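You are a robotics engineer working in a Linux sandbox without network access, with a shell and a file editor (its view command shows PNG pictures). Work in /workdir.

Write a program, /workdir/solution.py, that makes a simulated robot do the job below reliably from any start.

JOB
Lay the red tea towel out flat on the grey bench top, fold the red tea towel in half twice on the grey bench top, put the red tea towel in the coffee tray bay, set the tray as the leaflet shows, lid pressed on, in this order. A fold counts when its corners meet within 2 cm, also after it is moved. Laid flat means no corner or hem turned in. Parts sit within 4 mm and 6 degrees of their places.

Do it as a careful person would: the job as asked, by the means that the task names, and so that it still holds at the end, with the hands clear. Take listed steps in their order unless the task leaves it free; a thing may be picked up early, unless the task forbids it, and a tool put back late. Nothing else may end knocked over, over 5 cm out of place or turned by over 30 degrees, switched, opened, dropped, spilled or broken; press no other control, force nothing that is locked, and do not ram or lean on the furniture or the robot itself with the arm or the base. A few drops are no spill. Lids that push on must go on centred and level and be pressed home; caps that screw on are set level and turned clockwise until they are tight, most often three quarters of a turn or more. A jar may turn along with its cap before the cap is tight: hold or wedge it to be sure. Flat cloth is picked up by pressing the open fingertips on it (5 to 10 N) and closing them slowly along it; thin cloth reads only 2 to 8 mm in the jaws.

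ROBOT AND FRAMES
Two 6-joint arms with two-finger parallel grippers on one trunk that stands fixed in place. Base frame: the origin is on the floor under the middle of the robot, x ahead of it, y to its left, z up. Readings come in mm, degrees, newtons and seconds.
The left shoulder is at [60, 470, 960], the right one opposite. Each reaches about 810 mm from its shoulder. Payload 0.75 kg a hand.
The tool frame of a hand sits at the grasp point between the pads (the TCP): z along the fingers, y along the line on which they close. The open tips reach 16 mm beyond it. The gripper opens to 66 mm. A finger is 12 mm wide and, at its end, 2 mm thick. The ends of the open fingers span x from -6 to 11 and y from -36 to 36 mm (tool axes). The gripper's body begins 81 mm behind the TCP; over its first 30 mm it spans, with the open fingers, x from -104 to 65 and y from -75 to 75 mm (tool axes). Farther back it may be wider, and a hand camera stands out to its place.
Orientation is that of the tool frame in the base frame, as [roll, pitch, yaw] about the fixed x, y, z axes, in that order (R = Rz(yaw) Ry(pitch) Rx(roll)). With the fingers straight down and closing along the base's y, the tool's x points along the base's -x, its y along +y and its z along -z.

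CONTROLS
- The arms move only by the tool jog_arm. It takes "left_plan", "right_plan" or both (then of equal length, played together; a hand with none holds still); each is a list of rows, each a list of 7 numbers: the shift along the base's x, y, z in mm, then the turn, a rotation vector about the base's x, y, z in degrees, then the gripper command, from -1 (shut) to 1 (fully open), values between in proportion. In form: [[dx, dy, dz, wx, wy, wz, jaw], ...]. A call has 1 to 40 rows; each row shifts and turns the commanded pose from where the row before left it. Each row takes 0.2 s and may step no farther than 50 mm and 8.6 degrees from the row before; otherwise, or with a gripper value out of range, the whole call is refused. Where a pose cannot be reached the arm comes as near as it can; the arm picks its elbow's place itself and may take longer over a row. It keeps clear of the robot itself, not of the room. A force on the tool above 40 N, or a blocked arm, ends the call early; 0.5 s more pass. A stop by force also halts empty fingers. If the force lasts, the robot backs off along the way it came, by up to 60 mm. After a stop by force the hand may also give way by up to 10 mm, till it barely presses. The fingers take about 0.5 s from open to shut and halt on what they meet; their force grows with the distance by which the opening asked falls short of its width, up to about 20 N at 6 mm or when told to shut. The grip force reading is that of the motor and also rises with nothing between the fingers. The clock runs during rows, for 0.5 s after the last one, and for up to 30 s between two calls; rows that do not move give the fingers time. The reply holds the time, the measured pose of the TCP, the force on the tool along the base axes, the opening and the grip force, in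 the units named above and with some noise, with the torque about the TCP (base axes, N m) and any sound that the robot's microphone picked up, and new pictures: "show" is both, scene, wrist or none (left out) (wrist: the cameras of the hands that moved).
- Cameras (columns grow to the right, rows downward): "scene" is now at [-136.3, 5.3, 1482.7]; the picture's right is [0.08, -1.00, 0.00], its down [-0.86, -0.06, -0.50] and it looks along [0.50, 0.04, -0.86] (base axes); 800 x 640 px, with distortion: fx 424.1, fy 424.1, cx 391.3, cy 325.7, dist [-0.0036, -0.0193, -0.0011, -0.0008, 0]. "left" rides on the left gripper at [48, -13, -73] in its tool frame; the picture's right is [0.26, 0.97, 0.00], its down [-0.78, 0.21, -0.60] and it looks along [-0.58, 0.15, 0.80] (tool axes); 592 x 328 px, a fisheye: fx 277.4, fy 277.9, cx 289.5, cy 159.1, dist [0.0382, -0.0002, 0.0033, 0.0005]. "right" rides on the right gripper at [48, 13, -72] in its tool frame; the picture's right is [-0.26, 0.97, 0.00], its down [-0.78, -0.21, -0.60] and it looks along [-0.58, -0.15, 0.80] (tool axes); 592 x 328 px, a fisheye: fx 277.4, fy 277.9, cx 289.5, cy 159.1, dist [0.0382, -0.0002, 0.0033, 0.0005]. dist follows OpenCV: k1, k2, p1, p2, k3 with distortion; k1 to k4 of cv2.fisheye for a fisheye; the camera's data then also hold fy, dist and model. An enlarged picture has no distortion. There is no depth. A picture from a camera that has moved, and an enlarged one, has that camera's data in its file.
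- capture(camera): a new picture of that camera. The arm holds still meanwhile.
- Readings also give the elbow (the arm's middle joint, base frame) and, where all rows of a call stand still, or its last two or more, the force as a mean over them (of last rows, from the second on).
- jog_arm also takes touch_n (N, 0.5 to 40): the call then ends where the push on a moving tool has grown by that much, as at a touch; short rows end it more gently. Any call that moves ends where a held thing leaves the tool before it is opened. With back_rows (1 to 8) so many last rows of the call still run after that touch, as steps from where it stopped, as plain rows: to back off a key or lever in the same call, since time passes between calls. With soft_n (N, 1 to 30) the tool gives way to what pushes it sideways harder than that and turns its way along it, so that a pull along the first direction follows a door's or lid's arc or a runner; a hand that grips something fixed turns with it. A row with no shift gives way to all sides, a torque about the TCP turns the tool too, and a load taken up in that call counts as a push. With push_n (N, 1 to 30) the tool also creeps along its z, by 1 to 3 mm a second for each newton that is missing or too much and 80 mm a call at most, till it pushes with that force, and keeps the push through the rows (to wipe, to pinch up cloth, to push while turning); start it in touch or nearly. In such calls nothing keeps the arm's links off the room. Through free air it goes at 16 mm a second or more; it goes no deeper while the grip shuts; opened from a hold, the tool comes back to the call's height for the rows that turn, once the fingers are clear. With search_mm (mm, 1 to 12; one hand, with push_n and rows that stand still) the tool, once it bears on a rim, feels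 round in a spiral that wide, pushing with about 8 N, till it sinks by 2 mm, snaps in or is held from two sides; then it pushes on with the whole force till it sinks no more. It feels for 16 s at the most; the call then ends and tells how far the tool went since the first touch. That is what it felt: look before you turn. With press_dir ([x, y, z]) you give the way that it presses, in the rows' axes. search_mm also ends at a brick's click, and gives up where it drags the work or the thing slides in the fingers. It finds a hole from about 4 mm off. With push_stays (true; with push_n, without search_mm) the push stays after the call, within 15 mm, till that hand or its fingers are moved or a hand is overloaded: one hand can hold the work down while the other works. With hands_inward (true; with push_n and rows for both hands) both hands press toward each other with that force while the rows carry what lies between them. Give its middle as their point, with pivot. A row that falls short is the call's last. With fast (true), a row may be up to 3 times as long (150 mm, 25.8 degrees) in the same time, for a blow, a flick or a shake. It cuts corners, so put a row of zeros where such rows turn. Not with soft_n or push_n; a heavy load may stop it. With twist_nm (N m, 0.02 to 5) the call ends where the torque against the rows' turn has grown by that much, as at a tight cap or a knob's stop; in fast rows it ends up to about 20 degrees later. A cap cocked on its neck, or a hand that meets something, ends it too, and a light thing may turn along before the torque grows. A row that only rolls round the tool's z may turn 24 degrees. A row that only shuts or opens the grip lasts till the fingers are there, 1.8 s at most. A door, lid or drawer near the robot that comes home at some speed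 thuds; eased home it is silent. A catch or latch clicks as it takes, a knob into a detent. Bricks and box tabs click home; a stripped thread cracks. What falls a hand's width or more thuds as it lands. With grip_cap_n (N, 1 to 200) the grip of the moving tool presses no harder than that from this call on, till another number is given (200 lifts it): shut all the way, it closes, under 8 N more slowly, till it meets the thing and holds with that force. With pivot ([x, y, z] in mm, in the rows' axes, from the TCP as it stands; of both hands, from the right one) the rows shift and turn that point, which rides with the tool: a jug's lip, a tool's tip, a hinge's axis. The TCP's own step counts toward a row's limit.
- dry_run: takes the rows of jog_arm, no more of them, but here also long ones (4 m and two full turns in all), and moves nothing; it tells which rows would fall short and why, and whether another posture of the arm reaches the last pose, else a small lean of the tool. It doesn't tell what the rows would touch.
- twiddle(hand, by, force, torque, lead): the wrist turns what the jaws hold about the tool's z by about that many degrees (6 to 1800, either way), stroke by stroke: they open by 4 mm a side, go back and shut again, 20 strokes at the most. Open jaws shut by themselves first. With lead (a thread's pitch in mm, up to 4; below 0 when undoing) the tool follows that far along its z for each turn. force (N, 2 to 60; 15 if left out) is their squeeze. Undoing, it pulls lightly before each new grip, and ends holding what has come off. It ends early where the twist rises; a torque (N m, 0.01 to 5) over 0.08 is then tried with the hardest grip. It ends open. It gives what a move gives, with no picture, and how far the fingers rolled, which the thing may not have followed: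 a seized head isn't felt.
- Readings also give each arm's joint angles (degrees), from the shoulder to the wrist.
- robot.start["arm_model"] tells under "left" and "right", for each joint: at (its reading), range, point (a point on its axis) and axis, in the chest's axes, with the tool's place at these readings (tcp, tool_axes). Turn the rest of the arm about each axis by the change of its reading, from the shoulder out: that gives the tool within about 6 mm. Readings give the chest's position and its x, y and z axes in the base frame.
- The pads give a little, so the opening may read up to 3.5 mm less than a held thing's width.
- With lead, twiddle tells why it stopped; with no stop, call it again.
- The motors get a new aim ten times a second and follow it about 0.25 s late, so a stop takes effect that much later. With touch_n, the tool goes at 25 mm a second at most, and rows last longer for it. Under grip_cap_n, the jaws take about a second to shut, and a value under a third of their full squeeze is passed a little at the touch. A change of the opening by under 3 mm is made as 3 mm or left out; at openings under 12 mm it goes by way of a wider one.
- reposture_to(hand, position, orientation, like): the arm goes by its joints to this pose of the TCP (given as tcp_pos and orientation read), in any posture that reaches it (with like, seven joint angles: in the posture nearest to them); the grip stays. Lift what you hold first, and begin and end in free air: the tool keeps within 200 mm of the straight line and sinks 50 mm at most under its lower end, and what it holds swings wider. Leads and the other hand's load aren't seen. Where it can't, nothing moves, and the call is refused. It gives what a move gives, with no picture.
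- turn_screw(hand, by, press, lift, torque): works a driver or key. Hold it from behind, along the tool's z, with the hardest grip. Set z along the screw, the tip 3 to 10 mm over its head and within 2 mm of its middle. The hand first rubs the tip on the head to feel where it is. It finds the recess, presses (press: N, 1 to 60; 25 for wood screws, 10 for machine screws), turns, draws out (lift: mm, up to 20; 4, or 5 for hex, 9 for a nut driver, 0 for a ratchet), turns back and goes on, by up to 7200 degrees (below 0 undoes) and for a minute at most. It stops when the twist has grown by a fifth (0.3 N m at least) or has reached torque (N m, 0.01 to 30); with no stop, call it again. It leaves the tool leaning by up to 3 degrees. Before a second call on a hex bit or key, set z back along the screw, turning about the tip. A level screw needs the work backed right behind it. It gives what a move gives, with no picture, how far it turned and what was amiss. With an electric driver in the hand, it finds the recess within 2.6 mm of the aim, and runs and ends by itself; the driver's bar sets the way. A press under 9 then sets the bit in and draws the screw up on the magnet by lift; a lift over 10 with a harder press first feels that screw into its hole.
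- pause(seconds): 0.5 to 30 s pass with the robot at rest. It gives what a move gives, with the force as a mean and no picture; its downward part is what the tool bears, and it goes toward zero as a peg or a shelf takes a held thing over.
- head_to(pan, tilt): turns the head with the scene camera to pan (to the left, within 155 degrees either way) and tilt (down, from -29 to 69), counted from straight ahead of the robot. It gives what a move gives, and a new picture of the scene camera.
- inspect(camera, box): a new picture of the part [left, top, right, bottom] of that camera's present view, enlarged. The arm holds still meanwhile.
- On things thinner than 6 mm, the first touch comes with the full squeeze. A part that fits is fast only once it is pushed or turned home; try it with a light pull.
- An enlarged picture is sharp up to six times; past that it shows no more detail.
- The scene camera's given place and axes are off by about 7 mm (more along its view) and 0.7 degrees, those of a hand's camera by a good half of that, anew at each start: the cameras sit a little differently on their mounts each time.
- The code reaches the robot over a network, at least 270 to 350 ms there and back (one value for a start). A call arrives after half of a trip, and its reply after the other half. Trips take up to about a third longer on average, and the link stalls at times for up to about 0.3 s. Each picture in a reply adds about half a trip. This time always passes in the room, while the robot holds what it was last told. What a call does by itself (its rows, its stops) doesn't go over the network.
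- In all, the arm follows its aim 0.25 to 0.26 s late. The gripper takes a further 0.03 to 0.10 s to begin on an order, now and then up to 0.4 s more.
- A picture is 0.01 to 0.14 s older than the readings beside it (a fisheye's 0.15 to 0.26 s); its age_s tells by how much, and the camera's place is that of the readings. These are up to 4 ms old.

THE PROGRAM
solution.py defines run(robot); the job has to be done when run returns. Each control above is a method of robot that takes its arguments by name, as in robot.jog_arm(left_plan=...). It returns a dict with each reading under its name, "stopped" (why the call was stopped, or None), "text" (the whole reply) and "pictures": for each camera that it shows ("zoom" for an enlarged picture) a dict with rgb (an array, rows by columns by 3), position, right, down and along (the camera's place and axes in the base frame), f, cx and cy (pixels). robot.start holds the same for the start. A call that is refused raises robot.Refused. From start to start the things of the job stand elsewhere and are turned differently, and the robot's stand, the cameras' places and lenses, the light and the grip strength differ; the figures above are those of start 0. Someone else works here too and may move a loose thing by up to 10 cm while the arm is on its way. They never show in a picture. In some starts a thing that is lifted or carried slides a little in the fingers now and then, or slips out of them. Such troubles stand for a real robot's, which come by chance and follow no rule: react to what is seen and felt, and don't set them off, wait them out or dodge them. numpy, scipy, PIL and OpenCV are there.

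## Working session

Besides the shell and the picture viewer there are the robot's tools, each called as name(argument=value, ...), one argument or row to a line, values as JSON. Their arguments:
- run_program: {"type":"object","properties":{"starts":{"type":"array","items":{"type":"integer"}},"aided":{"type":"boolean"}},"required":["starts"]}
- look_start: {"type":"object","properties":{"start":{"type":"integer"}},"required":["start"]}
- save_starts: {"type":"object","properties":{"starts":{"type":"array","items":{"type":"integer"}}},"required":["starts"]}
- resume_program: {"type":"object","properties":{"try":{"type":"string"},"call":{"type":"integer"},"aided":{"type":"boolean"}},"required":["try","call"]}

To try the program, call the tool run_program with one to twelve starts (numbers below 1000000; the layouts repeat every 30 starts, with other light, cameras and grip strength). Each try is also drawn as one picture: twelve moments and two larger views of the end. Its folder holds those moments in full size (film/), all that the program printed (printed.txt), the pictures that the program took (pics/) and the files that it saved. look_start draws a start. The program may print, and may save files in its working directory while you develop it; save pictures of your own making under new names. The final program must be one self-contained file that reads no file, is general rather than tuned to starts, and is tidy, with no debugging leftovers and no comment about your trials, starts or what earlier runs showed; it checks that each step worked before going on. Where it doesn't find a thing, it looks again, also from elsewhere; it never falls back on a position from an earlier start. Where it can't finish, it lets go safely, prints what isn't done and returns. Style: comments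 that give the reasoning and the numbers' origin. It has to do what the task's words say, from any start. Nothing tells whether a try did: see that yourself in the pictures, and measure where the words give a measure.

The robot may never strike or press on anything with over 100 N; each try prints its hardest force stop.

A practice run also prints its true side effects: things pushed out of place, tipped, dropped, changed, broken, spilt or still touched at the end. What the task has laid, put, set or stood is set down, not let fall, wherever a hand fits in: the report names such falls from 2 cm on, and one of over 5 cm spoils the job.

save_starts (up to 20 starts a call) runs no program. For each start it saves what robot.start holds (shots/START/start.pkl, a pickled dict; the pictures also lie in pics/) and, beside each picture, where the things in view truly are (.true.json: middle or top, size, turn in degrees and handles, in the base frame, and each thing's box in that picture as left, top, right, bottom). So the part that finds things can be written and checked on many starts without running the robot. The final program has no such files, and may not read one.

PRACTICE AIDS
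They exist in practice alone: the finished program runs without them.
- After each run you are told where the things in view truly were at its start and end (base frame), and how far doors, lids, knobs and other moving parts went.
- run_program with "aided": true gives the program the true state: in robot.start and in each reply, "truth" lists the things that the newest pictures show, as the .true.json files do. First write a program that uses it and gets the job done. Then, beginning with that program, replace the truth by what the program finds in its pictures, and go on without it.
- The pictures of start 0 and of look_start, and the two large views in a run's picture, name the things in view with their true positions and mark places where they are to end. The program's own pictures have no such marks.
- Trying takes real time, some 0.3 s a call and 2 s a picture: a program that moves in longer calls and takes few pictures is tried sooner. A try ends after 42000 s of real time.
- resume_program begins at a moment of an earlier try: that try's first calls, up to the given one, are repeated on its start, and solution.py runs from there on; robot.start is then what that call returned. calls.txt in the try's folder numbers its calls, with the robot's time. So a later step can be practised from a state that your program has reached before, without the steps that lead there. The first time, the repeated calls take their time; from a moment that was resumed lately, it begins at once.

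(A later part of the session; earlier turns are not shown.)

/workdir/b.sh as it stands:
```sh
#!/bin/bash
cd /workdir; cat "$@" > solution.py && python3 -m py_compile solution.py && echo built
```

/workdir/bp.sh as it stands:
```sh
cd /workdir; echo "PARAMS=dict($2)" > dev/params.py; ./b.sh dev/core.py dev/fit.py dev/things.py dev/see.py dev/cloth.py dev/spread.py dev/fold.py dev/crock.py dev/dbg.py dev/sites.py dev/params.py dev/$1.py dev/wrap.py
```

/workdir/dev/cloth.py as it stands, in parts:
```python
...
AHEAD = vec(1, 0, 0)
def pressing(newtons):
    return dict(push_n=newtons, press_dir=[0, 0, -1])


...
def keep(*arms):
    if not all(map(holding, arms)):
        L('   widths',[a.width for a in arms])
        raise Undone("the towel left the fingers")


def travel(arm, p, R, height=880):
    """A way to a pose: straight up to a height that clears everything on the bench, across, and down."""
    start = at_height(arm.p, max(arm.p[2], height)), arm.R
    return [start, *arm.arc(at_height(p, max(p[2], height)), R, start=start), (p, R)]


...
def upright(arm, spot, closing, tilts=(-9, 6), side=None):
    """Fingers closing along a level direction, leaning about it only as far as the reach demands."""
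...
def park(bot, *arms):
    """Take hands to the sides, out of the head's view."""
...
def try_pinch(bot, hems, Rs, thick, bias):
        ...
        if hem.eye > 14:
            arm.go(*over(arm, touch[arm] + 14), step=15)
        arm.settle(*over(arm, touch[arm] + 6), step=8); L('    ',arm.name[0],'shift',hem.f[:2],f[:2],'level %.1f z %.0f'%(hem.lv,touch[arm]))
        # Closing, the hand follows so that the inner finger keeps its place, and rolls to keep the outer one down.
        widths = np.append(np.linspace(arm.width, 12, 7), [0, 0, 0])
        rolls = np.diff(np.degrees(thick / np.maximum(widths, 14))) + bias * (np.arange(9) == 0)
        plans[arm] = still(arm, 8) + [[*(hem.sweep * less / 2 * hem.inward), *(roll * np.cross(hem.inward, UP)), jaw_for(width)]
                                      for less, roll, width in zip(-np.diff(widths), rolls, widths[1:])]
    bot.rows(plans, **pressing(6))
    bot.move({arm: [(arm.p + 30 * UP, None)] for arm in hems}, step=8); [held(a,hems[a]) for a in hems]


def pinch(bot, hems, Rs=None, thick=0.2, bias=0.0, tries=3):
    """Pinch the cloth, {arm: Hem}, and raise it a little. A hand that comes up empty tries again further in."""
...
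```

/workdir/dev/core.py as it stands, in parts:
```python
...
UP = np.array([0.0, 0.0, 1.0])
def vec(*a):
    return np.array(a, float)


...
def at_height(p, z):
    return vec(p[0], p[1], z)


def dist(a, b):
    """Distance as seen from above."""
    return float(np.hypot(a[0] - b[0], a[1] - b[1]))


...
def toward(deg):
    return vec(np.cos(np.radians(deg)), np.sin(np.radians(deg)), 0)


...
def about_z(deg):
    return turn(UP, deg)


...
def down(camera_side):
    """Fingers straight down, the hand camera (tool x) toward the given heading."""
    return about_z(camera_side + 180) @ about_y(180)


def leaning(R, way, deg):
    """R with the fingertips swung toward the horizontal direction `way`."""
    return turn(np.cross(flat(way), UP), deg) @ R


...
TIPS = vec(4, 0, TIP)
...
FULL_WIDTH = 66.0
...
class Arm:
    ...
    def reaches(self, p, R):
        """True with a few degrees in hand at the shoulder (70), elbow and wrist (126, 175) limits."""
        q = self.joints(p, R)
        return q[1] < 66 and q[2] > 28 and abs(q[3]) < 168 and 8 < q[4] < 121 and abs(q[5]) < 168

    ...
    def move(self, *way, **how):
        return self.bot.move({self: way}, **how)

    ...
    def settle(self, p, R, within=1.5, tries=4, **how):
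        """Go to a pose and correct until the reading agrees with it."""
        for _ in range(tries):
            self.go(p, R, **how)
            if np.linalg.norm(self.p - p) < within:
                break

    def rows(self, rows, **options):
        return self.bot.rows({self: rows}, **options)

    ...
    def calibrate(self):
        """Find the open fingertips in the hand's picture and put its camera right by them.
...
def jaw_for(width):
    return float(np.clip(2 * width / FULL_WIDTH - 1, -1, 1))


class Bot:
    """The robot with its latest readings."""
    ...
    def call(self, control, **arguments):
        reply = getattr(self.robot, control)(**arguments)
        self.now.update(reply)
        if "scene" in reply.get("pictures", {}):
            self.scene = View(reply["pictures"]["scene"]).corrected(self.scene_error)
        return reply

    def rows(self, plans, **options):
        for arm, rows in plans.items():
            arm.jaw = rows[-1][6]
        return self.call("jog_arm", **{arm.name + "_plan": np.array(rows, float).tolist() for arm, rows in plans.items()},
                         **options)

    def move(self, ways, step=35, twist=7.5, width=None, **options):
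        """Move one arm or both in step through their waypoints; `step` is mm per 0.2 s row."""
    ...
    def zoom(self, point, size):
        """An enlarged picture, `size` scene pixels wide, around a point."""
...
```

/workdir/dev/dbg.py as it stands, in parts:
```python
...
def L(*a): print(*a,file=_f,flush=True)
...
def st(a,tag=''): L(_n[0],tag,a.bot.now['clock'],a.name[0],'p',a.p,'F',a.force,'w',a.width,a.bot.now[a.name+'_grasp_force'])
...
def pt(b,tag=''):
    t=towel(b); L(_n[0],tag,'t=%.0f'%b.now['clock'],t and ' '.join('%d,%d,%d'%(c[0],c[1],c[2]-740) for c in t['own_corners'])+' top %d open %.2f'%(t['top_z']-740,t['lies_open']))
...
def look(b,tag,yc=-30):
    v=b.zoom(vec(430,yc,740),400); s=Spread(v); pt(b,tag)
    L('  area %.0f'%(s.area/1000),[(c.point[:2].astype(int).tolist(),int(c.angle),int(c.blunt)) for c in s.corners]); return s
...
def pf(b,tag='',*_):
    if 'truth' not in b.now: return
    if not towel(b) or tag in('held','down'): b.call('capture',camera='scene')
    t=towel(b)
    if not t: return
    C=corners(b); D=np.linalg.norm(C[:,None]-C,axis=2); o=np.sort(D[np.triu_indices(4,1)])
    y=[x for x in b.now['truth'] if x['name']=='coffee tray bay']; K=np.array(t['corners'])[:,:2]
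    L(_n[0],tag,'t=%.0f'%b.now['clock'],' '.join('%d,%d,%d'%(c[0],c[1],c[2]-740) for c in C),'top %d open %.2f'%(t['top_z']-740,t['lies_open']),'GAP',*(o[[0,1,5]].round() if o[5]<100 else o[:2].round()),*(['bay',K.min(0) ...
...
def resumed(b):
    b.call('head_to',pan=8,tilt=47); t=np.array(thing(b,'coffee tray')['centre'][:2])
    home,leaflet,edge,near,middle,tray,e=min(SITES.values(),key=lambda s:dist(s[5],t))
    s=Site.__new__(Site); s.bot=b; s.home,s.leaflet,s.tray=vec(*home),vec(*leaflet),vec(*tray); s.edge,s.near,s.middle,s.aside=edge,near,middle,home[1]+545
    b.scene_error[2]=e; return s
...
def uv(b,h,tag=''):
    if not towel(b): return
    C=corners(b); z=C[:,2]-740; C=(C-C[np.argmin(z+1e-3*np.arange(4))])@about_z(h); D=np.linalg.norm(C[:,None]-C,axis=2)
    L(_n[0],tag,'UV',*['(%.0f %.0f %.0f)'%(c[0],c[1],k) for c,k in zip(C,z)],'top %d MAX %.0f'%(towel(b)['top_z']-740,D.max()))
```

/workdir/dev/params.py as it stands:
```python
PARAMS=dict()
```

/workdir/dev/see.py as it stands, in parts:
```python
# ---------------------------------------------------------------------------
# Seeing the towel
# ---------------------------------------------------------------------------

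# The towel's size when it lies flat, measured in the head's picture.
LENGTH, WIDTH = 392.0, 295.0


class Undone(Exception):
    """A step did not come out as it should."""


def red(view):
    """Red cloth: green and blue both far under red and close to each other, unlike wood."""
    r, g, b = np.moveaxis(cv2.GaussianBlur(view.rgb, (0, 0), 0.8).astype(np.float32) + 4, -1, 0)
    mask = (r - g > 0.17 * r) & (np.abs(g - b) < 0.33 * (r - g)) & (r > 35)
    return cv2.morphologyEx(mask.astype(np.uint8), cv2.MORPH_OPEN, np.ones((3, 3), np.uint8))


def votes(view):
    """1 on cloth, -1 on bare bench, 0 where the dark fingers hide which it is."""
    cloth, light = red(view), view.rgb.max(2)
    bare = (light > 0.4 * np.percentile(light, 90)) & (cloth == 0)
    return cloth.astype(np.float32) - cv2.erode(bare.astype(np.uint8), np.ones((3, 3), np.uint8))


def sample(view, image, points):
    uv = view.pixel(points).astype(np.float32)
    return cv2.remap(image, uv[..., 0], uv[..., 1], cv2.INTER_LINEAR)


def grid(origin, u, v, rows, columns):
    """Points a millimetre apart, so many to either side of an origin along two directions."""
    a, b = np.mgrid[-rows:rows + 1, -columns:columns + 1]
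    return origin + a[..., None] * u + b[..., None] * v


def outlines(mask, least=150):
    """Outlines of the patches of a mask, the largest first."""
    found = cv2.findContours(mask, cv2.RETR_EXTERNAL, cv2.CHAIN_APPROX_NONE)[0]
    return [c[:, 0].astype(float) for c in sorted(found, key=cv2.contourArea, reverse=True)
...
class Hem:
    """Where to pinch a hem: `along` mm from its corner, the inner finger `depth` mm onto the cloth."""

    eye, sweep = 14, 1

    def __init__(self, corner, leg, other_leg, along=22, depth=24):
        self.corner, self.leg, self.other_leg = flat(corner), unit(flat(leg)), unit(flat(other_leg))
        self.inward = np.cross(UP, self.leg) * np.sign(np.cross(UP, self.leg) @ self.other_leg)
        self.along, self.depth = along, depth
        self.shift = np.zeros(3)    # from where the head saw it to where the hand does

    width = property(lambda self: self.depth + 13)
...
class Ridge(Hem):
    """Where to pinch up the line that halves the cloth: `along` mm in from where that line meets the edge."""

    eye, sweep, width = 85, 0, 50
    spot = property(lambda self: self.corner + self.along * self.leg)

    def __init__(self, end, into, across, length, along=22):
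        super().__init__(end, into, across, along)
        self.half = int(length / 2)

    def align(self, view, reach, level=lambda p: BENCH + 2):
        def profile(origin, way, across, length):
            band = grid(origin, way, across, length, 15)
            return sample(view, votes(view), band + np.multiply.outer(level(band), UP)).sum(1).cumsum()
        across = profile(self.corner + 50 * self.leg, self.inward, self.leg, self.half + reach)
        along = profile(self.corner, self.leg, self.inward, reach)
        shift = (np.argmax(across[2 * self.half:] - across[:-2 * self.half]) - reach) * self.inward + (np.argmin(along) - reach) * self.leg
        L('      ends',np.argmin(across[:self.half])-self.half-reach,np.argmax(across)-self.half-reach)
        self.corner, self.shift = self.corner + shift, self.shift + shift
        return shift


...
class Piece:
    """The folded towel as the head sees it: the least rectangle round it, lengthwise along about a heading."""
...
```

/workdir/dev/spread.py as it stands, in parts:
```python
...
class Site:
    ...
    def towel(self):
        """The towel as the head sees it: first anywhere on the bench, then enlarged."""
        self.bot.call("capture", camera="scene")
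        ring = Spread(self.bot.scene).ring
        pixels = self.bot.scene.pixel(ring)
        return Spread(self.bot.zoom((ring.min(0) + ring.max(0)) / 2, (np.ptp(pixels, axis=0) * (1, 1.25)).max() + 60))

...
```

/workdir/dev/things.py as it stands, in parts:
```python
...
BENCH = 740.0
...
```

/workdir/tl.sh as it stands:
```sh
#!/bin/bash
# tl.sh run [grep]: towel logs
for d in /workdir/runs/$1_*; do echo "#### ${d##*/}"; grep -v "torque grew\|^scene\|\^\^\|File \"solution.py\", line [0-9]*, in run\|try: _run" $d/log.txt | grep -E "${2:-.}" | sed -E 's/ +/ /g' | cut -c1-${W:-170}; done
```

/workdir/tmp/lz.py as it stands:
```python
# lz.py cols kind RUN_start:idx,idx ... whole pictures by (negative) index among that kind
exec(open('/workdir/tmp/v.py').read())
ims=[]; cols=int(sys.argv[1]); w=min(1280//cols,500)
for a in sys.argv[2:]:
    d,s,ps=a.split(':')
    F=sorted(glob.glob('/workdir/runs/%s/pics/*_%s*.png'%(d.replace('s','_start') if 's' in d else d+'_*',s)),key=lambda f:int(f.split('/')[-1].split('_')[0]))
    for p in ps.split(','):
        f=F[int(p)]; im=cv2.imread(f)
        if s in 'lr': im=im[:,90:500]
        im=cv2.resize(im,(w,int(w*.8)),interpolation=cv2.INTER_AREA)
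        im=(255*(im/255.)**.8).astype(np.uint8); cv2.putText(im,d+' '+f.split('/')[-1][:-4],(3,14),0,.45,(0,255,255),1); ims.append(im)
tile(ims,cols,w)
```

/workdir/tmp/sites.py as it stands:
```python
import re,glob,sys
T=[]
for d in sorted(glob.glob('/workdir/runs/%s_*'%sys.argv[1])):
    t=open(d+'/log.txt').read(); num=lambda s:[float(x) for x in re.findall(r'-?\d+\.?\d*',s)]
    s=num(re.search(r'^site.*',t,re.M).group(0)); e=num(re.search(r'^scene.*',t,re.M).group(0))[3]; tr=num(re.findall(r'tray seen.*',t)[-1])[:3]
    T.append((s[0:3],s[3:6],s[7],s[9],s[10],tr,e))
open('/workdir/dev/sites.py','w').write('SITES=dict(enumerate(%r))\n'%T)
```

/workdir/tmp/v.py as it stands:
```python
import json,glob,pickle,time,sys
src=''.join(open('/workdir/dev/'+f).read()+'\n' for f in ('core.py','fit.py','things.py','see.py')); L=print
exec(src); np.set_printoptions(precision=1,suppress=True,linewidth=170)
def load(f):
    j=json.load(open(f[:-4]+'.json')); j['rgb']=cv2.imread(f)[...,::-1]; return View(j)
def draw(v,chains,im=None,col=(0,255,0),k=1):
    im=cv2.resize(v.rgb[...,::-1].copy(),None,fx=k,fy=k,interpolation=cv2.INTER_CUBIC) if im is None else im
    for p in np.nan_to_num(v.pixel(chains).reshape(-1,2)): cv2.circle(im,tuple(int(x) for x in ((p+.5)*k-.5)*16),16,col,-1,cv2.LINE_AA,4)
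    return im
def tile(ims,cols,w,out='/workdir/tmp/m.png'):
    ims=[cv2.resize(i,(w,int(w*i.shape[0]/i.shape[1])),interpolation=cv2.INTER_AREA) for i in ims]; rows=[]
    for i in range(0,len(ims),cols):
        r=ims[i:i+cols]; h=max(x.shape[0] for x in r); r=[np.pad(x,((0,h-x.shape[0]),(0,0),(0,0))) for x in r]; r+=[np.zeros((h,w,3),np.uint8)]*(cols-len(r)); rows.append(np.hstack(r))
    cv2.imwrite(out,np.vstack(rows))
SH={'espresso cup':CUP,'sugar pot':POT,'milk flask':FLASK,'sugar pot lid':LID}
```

View /workdir/tmp/m.png

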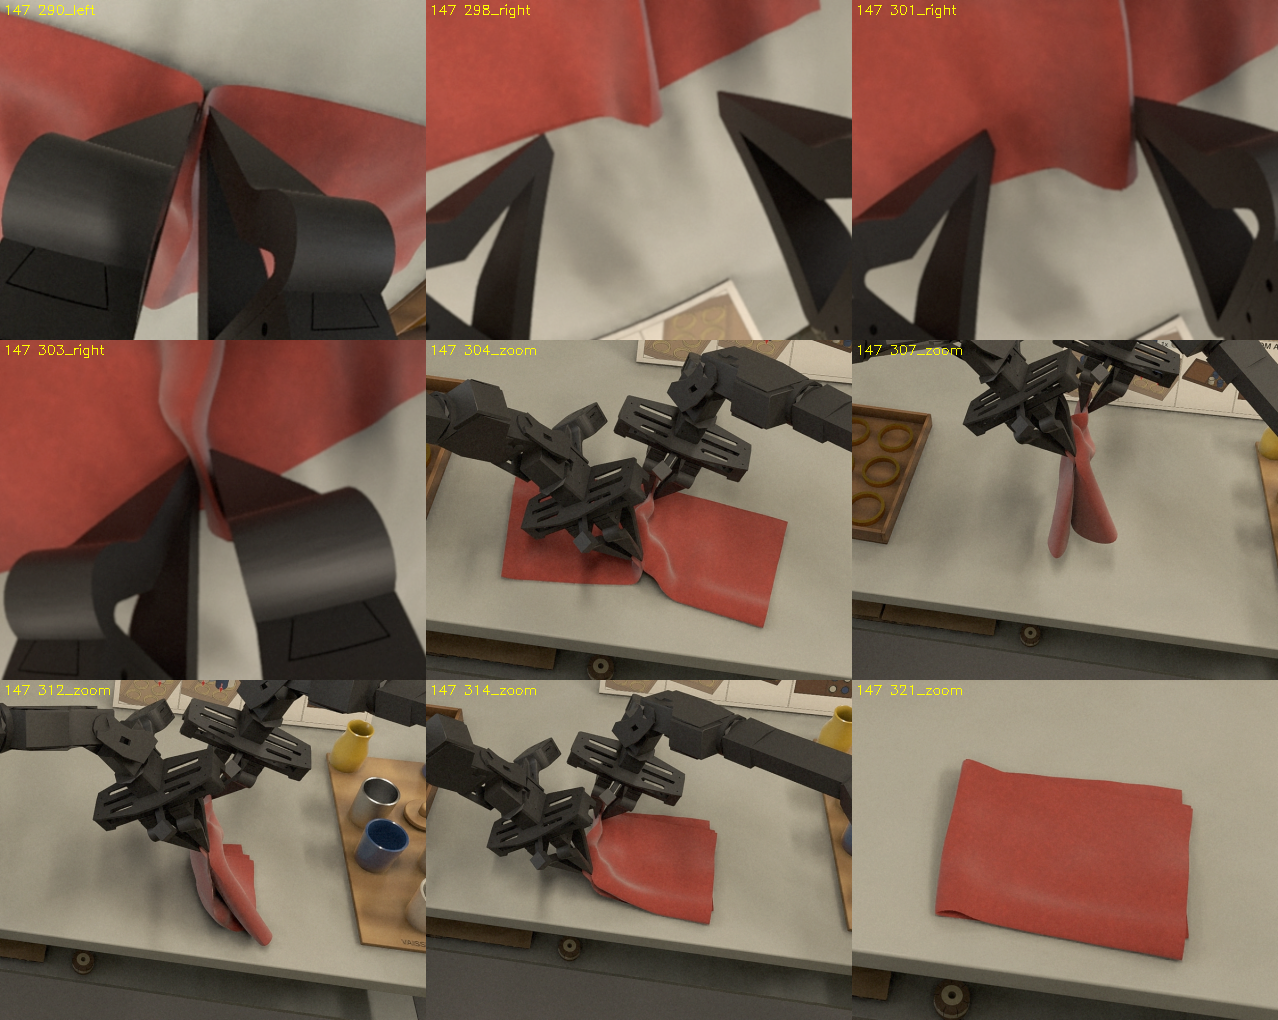

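```bash
cd /workdir
python3 - <<'E'
import json,glob,numpy as np
for s in range(30):
    f=glob.glob('/workdir/shots/%d/pics/*scene*.true.json'%s)[0]; T=json.load(open(f)); T=T if isinstance(T,list) else T.get('things',T)
    g=lambda n:[t for t in T if t['name']==n]
    t=g('coffee tray')[0]['centre']; b=g('crockery board')
    it=[x for x in T if x['name'] in('espresso cup','sugar pot','milk flask','sugar pot lid')]
    near=[x['centre'][1]+27 for x in it if x['centre'][0]<500]
    print(s,[round(a) for a in t[:2]],b and [round(a) for a in b[0]['centre'][:2]],b and b[0].get('size'),len(it),near and round(max(near)),end=' | ' if s%2==0 else '\n')
print(g('red tea towel')[0].keys())
E
```

```text
0 [445, 50] [] [] 7 -172 | 1 [495, -100] [485, -390] [150.0, 330.0, 8.0] 7 -321
2 [395, -100] [397, -395] [150.0, 330.0, 8.0] 7 -318 | 3 [445, -150] [456, -439] [150.0, 330.0, 8.0] 7 -365
4 [445, 0] [447, -289] [150.0, 330.0, 8.0] 7 -219 | 5 [395, -100] [385, -390] [150.0, 330.0, 8.0] 7 -321
6 [395, -50] [385, -340] [150.0, 330.0, 8.0] 7 -271 | 7 [395, -150] [401, -440] [150.0, 330.0, 8.0] 7 -369
8 [445, -50] [435, -340] [150.0, 330.0, 8.0] 7 -252 | 9 [445, -100] [435, -390] [150.0, 330.0, 8.0] 7 -321
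10 [445, -50] [442, -346] [150.0, 330.0, 8.0] 7 -276 | 11 [445, 0] [435, -290] [150.0, 330.0, 8.0] 7 -221
12 [445, 0] [441, -293] [150.0, 330.0, 8.0] 7 -223 | 13 [395, -50] [] [] 7 -277
14 [395, 0] [402, -292] [150.0, 330.0, 8.0] 7 -217 | 15 [445, -100] [440, -391] [150.0, 330.0, 8.0] 7 -317
16 [495, 0] [483, -294] [150.0, 330.0, 8.0] 7 -226 | 17 [445, -50] [435, -340] [150.0, 330.0, 8.0] 7 -271
18 [445, -100] [434, -386] [150.0, 330.0, 8.0] 7 -309 | 19 [495, -150] [485, -440] [150.0, 330.0, 8.0] 7 -371
20 [495, -50] [497, -344] [150.0, 330.0, 8.0] 7 -277 | 21 [395, 0] [385, -290] [150.0, 330.0, 8.0] 7 -221
22 [445, 0] [454, -285] [150.0, 330.0, 8.0] 7 -219 | 23 [445, -100] [435, -390] [150.0, 330.0, 8.0] 7 -311
24 [395, -50] [394, -330] [150.0, 330.0, 8.0] 7 -261 | 25 [495, -50] [485, -340] [150.0, 330.0, 8.0] 7 -271
26 [445, -150] [435, -440] [150.0, 330.0, 8.0] 7 -371 | 27 [445, -50] [435, -336] [150.0, 330.0, 8.0] 7 -267
28 [395, -50] [387, -337] [150.0, 330.0, 8.0] 7 -263 | 29 [395, 0] [388, -289] [150.0, 330.0, 8.0] 7 -218
dict_keys(['name', 'centre', 'corners', 'top_z', 'own_corners', 'lies_open', 'box'])
```

```bash
cd /workdir && cp dev/fold.py dev/fold_flip.py && python3 - <<'E'
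s=open('/workdir/dev/fold.py').read()
tail=s[s.index("# ---------------------------------------------------------------------------\n# Into the bay"):]
new='''# ---------------------------------------------------------------------------
# Folding
# ---------------------------------------------------------------------------

class Clamp:
    """Both hands on a fold line, moved as one. They lean only about that line, as any other turn would wave the cloth."""

    def __init__(self, bot, ahead):
        self.bot, self.arms = bot, (bot.left, bot.right)
        self.middle, back = (bot.left.tips + bot.right.tips) / 2, about_z(-ahead)
        self.offsets = {arm: back @ (arm.tips - self.middle) for arm in self.arms}
        self.Rs = {arm: back @ arm.R for arm in self.arms}
        self.stretch = 0

    def pose(self, arm, middle, ahead, lean):
        tips = middle + about_z(ahead) @ (self.offsets[arm] + vec(0, arm.side * self.stretch / 2, 0))
        outward = np.sign(toward(ahead) @ (tips - arm.shoulder))
        for more in range(0, 30, 2):
            R = leaning(about_z(ahead) @ self.Rs[arm], toward(ahead), lean + outward * more)
            if arm.reaches(tips - R @ TIPS, R):
                break
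        return tips - R @ TIPS, R

    def go(self, *way, **how):
        """Waypoints are (the middle between the fingertips, the heading square to the line, the lean along it)."""
        self.bot.move({arm: [self.pose(arm, *point) for point in way] for arm in self.arms}, **how)
        keep(*self.arms)

    def lay(self, was, end, ahead, way, hang, leans):
        """Lift until both halves hang, draw them down along `way` so that the fingertips end at `end`, and let go."""
        def at(run, z, lean=leans[0]):
            return at_height(end + (run - hang) * way, BENCH + z), ahead, lean
        self.go((at_height(self.middle, BENCH + hang + 45), was, 0), at(-55, hang + 50), step=14); self.bot.zoom(at(-55,120)[0],260); pt(self.bot,'hang')
        self.go(at(-55, hang + 16), step=8)
        self.bot.call("pause", seconds=1); pt(self.bot,'start')
        self.go(at(40, hang - 28), at(hang - 42, 50, leans[1]), step=12)
        self.stretch = 0
        self.go(at(hang - 12, 28, leans[1]), step=10); self.bot.zoom(at(90,20)[0],260); pt(self.bot,'low'); L(_n[0])
        self.bot.move({arm: [(arm.p, None)] for arm in self.arms}, width=18)
        self.bot.call("pause", seconds=0.5)
        self.bot.move({arm: [self.pose(arm, *at(hang + run, z, leans[1])) for run, z in ((10, 22), (36, 20), (36, 60))]
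                       for arm in self.arms}, step=8)
        park(self.bot, *self.arms)


def first_fold(bot, site, sheet):
    """Pinch up the middles of both short hems, lift, and lay the two halves down together toward the robot."""
    sheet = Piece(sheet, 0)
    ridges = {arm: Ridge(sheet.middle + arm.side * sheet.width / 2 * sheet.v, -arm.side * sheet.v, sheet.u, WIDTH, P.get('a1',18))
              for arm in (bot.left, bot.right)}
    pinch(bot, ridges, {arm: upright(arm, ridge.spot, sheet.u, side=sheet.ahead + 90 * arm.side) for arm, ridge in ridges.items()},
          thick=0, tries=1); L(_n[0],'HELD 1')
    clamp = Clamp(bot, sheet.ahead); L('span',dist(bot.left.tips,bot.right.tips))
    clamp.stretch = P.get('s1',6)
    clamp.lay(sheet.ahead, vec(max(325, site.edge + 55), site.middle, 0), 0, -AHEAD, WIDTH / 2 - 23, (15, 25))
    return Piece(site.towel(), 90)


def second_fold(bot, site, strip):
    """Pinch up the middle of the strip's closed edge, which raises a ridge right across both layers.

    The other hand takes that ridge at the open edge, where a pinch would get the top layer only."""
    near, far, u, v, was = bot.left, bot.right, strip.u, strip.v, strip.ahead
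    ridge = Ridge(strip.middle + strip.width / 2 * v, -v, u, LENGTH, P.get('a2',11))
    pinch(bot, {near: ridge}, {near: upright(near, ridge.spot, u, side=was + 90)}, thick=0, tries=1)
    R, tips = leaning(near.R, -u, 42), at_height(near.tips, BENCH + 30)
    near.go(near.p + (BENCH + P.get('H1',70) - near.tips[2]) * UP, step=10)
    near.settle(tips - R @ TIPS, R, step=8, twist=5, tries=2); bot.call('capture',camera='scene'); pt(bot,'tent')
    spot = at_height(tips - ridge.shift - (strip.width - 38) * v, BENCH)
    for lean in range(12, 36, 2):
        R = leaning(down(was + 90), u, lean)
        if far.reaches(spot - 15 * v + 15 * UP - R @ TIPS, R):
            break
    far.move(*travel(far, spot + 60 * UP - R @ TIPS, R, 860), width=FULL_WIDTH)
    far.calibrate()
    view = far.look()
    beside = sample(view, votes(view), grid(spot, -v, u, 50, 70))[:, np.r_[:30, -30:0]]
    spot = spot - (np.argmax(beside.sum(1).cumsum()) - 50 - 24) * v; L('spot',spot,lean)
    far.settle(spot + 18 * UP - R @ TIPS, R, step=10, width=52, tries=2); far.look()
    far.rows([[0, 0, 0, 0, 0, 0, jaw_for(width)] for width in (45, 38, 31, 24, 18, 12, 0, 0, 0)]); st(far); far.look()
    keep(near, far); bot.zoom(at_height(strip.middle,760),200); pt(bot); L(_n[0],'HELD 2')
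    clamp = Clamp(bot, was); L('d',near.tips-far.tips)
    clamp.stretch = P.get('s2',2)
    clamp.lay(was, vec(max(345, site.edge + 80), max(20, site.home[1] + 25), 0), 90, toward(90), LENGTH / 2 - 28, (0, 0))
    return Piece(site.towel(), 90)


'''
open('/workdir/dev/fold.py','w').write(new+tail)
s=open('/workdir/dev/see.py').read()
s=s.replace("LENGTH, WIDTH = 392.0, 295.0","LENGTH, WIDTH = 392.0, 295.0")
open('/workdir/dev/see.py','w').write(s)
E
cat > dev/e2.py <<'E'
def run(robot):
    P.update(PARAMS)
    bot=Bot(robot); site=resumed(bot); sheet=site.towel()
    if sheet.area>80000:
        strip=first_fold(bot,site,sheet); pf(bot,'FOLD1')
    else: strip=Piece(sheet,90)
    packet=second_fold(bot,site,strip); uv(bot,packet.ahead,'FOLD2')
E
./bp.sh e2 ""
```

```text
built
```

resume_program(
  try="runs/136_start1",
  call=159,
  aided=true,
)

```text
start 1: the program ran to its end; ended at 370 s after 30 calls; force stops 0; side effects: ct towel is still touched; picture: runs/148_start1/film.png
truly, at the start (base frame, mm): red tea towel middle [506.0, 326.0, 760.0], its own corners [[509.0, 397.0, 745.0], [605.0, 336.0, 757.0], [520.0, 271.0, 787.0], [401.0, 370.0, 741.0]], 27% lying open; grey bench top top [675.0, 10.0, 740.0], turned -90.0 degrees; coffee tray bay top [495.0, -17.0, 745.0], turned -90.0 degrees; espresso cup middle [366.0, -399.0, 777.0], turned -55.0 degrees; espresso cup middle [449.0, -348.0, 777.0], turned -90.0 degrees; espresso cup middle [624.0, -481.0, 774.0], turned -118.0 degrees; espresso cup middle [449.0, -432.0, 777.0], turned -90.0 degrees; sugar pot middle [522.0, -352.0, 779.0], turned 76.0 degrees; milk flask middle [631.0, -339.0, 786.0], turned -46.0 degrees; sugar pot lid middle [533.0, -432.0, 762.0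], turned -90.0 degrees; coffee tray middle [495.0, -100.0, 755.0], turned -90.0 degrees; crockery board middle [485.0, -390.0, 744.0], turned -90.0 degrees
truly, at the end (base frame, mm): red tea towel middle [442.0, -4.0, 744.0], its own corners [[590.0, 190.0, 741.0], [562.0, -208.0, 741.0], [320.0, -207.0, 741.0], [297.0, 190.0, 742.0]], 93% lying open; grey bench top top [675.0, 10.0, 740.0], turned -90.0 degrees; coffee tray bay top [494.0, 517.0, 745.0], turned -92.0 degrees; espresso cup middle [366.0, -399.0, 777.0], turned -55.0 degrees; espresso cup middle [449.0, -348.0, 777.0], turned -90.0 degrees; espresso cup middle [624.0, -481.0, 774.0], turned -118.0 degrees; espresso cup middle [449.0, -432.0, 777.0], turned -90.0 degrees; sugar pot middle [522.0, -352.0, 779.0], turned 76.0 degrees; milk flask middle [631.0, -339.0, 786.0], turned -46.0 degrees; sugar pot lid middle [533.0, -432.0, 762.0], turned -90.0 degrees; crockery board middle [485.0, -390.0, 744.0], turned -90.0 degrees; coffee tray middle [491.0, 433.0, 755.0], turned -92.0 degrees; leaflet middle [805.0, -180.0, 873.0], turned -90.0 degrees; brown carton back bottom flap middle [466.0, 225.0, 345.0], turned to 0.0 degrees (shut 90.0, open 0.0); brown carton right bottom flap middle [470.0, 190.0, 338.0], turned to -0.0 degrees (shut 90.0, open 0.0); worn feed tyre middle [435.0, 35.0, 345.0], turned 0.0 degrees
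truly, parts that move: brown carton back bottom flap turns from 90 (shut) to 0 (open) degrees: 0 at the start, 0 to 0 on the way, 0 at the end; brown carton right bottom flap turns from 90 (shut) to 0 (open) degrees: -0 at the start, -0 to -0 on the way, -0 at the end
```

```bash
cd /workdir && ./tl.sh 148; python3 tmp/lz.py 3 148:z:-7,-6,-5,-4,-3,-2,-1 148:l:-1 148:r:-2
```

```text
#### 148_start1
 piece [424.2 -3. ] 0 299 x 395 fill 0.974
 ends -139 156
 ends -134 161
 ends -151 144
 l shift [ 8. -1.] [-4. -1.] level 1.7 z 743
 ends -150 143
 r shift [14. 4.] [-3. 0.] level 2.5 z 742
 HOLD l d24 w 0.0 f 22
 HOLD r d24 w 2.6 f 18
Traceback (most recent call last):
 File "solution.py", line 1336, in first_fold
 pinch(bot, ridges, {arm: upright(arm, ridge.spot, sheet.u, side=sheet.ahead + 90 * arm.side) for arm, ridge in ridges.items()},
 File "solution.py", line 960, in pinch
 raise Undone("the cloth could not be pinched")
<run_path>.Undone: the cloth could not be pinched
Traceback (most recent call last):
  File "/workdir/tmp/lz.py", line 8, in <module>
    f=F[int(p)]; im=cv2.imread(f)
      ~^^^^^^^^
IndexError: list index out of range
```

View /workdir/tmp/m.png

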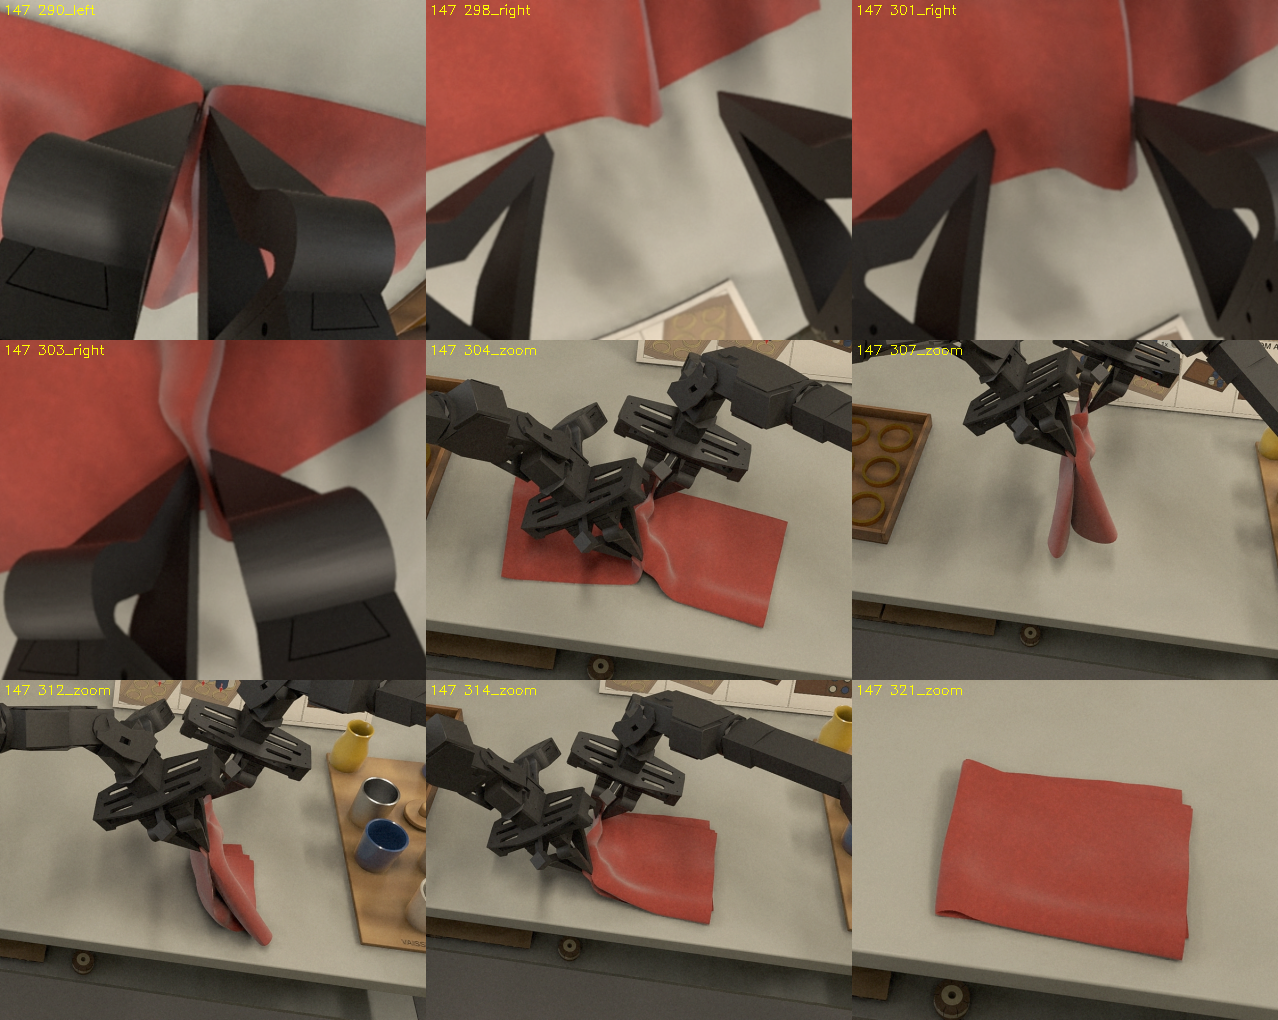

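```bash
cd /workdir && python3 - <<'E'
s=open('/workdir/dev/see.py').read()
s=s.replace("eye, sweep = 14, 1","eye, sweep, push = 14, 1, 6")
s=s.replace("eye, sweep, width = 85, 0, 50","eye, sweep, push, width = 85, 0, 11, 50")
s=s.replace("""        shift = (np.argmax(across[2 * self.half:] - across[:-2 * self.half]) - reach) * self.inward + (np.argmin(along) - reach) * self.leg
        L('      ends',np.argmin(across[:self.half])-self.half-reach,np.argmax(across)-self.half-reach)
""","""        ends = np.argmin(across[:3 * reach]) - reach, np.argmax(across[-3 * reach:]) + 1 - 2 * reach
        shift = np.mean(ends) * self.inward + (np.argmin(along) - reach) * self.leg; L('      ends',ends)
""")
open('/workdir/dev/see.py','w').write(s)
s=open('/workdir/dev/cloth.py').read()
s=s.replace("bot.rows(plans, **pressing(6))","bot.rows(plans, **pressing(max(hem.push for hem in hems.values())))")
open('/workdir/dev/cloth.py','w').write(s)
s=open('/workdir/dev/fold.py').read()
s=s.replace("thick=0, tries=1","thick=0, bias=P.get('b',-0.3)")
open('/workdir/dev/fold.py','w').write(s)
s=open('/workdir/tmp/lz.py').read()
s=s.replace("        f=F[int(p)];","        if not -len(F)<=int(p)<len(F): continue\n        f=F[int(p)];")
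open('/workdir/tmp/lz.py','w').write(s)
E
./bp.sh e2 ""
```

```text
built
```

resume_program(
  try="runs/136_start1",
  call=159,
  aided=true,
)

```text
start 1: the program ran to its end; ended at 520 s after 100 calls; force stops 0; side effects: none; picture: runs/149_start1/film.png
truly, at the start (base frame, mm): red tea towel middle [506.0, 326.0, 760.0], its own corners [[509.0, 397.0, 745.0], [605.0, 336.0, 757.0], [520.0, 271.0, 787.0], [401.0, 370.0, 741.0]], 27% lying open; grey bench top top [675.0, 10.0, 740.0], turned -90.0 degrees; coffee tray bay top [495.0, -17.0, 745.0], turned -90.0 degrees; espresso cup middle [366.0, -399.0, 777.0], turned -55.0 degrees; espresso cup middle [449.0, -348.0, 777.0], turned -90.0 degrees; espresso cup middle [624.0, -481.0, 774.0], turned -118.0 degrees; espresso cup middle [449.0, -432.0, 777.0], turned -90.0 degrees; sugar pot middle [522.0, -352.0, 779.0], turned 76.0 degrees; milk flask middle [631.0, -339.0, 786.0], turned -46.0 degrees; sugar pot lid middle [533.0, -432.0, 762.0], turned -90.0 degrees; coffee tray middle [495.0, -100.0, 755.0], turned -90.0 degrees; crockery board middle [485.0, -390.0, 744.0], turned -90.0 degrees
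truly, at the end (base frame, mm): red tea towel middle [321.0, -88.0, 750.0], its own corners [[412.0, -130.0, 741.0], [424.0, -159.0, 754.0], [273.0, -197.0, 740.0], [271.0, -151.0, 716.0]], 28% lying open; grey bench top top [675.0, 10.0, 740.0], turned -90.0 degrees; coffee tray bay top [494.0, 517.0, 745.0], turned -92.0 degrees; espresso cup middle [366.0, -399.0, 777.0], turned -55.0 degrees; espresso cup middle [449.0, -348.0, 777.0], turned -90.0 degrees; espresso cup middle [624.0, -481.0, 774.0], turned -118.0 degrees; espresso cup middle [449.0, -432.0, 777.0], turned -90.0 degrees; sugar pot middle [522.0, -352.0, 779.0], turned 76.0 degrees; milk flask middle [631.0, -339.0, 786.0], turned -46.0 degrees; sugar pot lid middle [533.0, -432.0, 762.0], turned -90.0 degrees; coffee tray middle [491.0, 433.0, 755.0], turned -92.0 degrees
truly, parts that move: brown carton back bottom flap turns from 90 (shut) to 0 (open) degrees: 0 at the start, 0 to 0 on the way, 0 at the end; brown carton right bottom flap turns from 90 (shut) to 0 (open) degrees: -0 at the start, -0 to -0 on the way, -0 at the end
```

```bash
cd /workdir && ./tl.sh 149; python3 tmp/lz.py 3 149:z:-7,-6,-5,-4,-3,-2,-1 149:l:-1 149:r:-2
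```

```text
#### 149_start1
 piece [424.2 -3. ] 0 299 x 395 fill 0.974
 ends (np.int64(8), np.int64(10))
 ends (np.int64(13), np.int64(16))
 ends (np.int64(-6), np.int64(-3))
 l shift [ 9. -1.] [-4.5 -1. ] level 1.8 z 742
 ends (np.int64(-2), np.int64(-1))
 r shift [14.5 4. ] [-1.5 0. ] level 2.6 z 742
 HOLD l d24 w 2.2 f 18
 HOLD r d24 w 0.0 f 7
 ends (np.int64(27), np.int64(28))
 ends (np.int64(-1), np.int64(-1))
 r shift [27.5 1. ] [-1. 3.] level 2.6 z 743
 HOLD r d28 w 2.6 f 17
45 HELD 1
span 344.35287699122347
47 hang t=409 470,199,40 535,-193,46 531,-203,52 465,187,36 top 189 open 0.12
49 start t=413 483,203,15 547,-189,15 540,-199,19 478,192,11 top 158 open 0.11
52 low t=418 445,213,2 482,-183,3 473,-191,1 444,203,1 top 44 open 0.46
52
 55 left hand out of reach, approached as far as the arm can: row 4 (row 4: the arm would meet the robot's body; short by 4.0 mm and 0.0 degrees
 piece [390.6 -0.4] 94 401 x 144 fill 0.956
58 FOLD1 t=430 444,210,2 483,-185,3 473,-193,1 444,200,1 top 24 open 0.51 GAP 10.0 13.0
 ends (np.int64(-9), np.int64(6))
 ends (np.int64(-8), np.int64(1))
 l shift [ 1.1 -1.4] [-2.7 -3.7] level 1.0 z 743
 HOLD l d24 w 2.2 f 16
78 tent t=471 427,182,3 431,-167,3 420,-173,1 428,175,1 top 43 open 0.42
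spot [419.7 -4.2 740. ] 12
85 486.2 r p [421.8 -8.1 772.6] F [ 1.6 2.1 -0.1] w 1.9 17.1
87 t=486 426,183,3 435,-165,3 424,-171,1 427,176,1 top 41 open 0.43
87 HELD 2
d [-87.1 -9.6 13.5]
89 hang t=494 392,-208,11 396,-236,44 293,-215,11 303,-135,1 top 238 open 0.13
91 start t=499 420,-208,1 414,-249,8 289,-219,6 277,-163,8 top 185 open 0.15
94 low t=506 413,-130,1 425,-156,16 273,-197,0 271,-151,-24 top 48 open 0.27
94
 piece [321.7 -86.8] 88 213 x 198 fill 0.761
100 FOLD2 UV (25 -140 1) (-4 -153 14) (-46 -3 0) (0 0 -24) top 40 MAX 158
```

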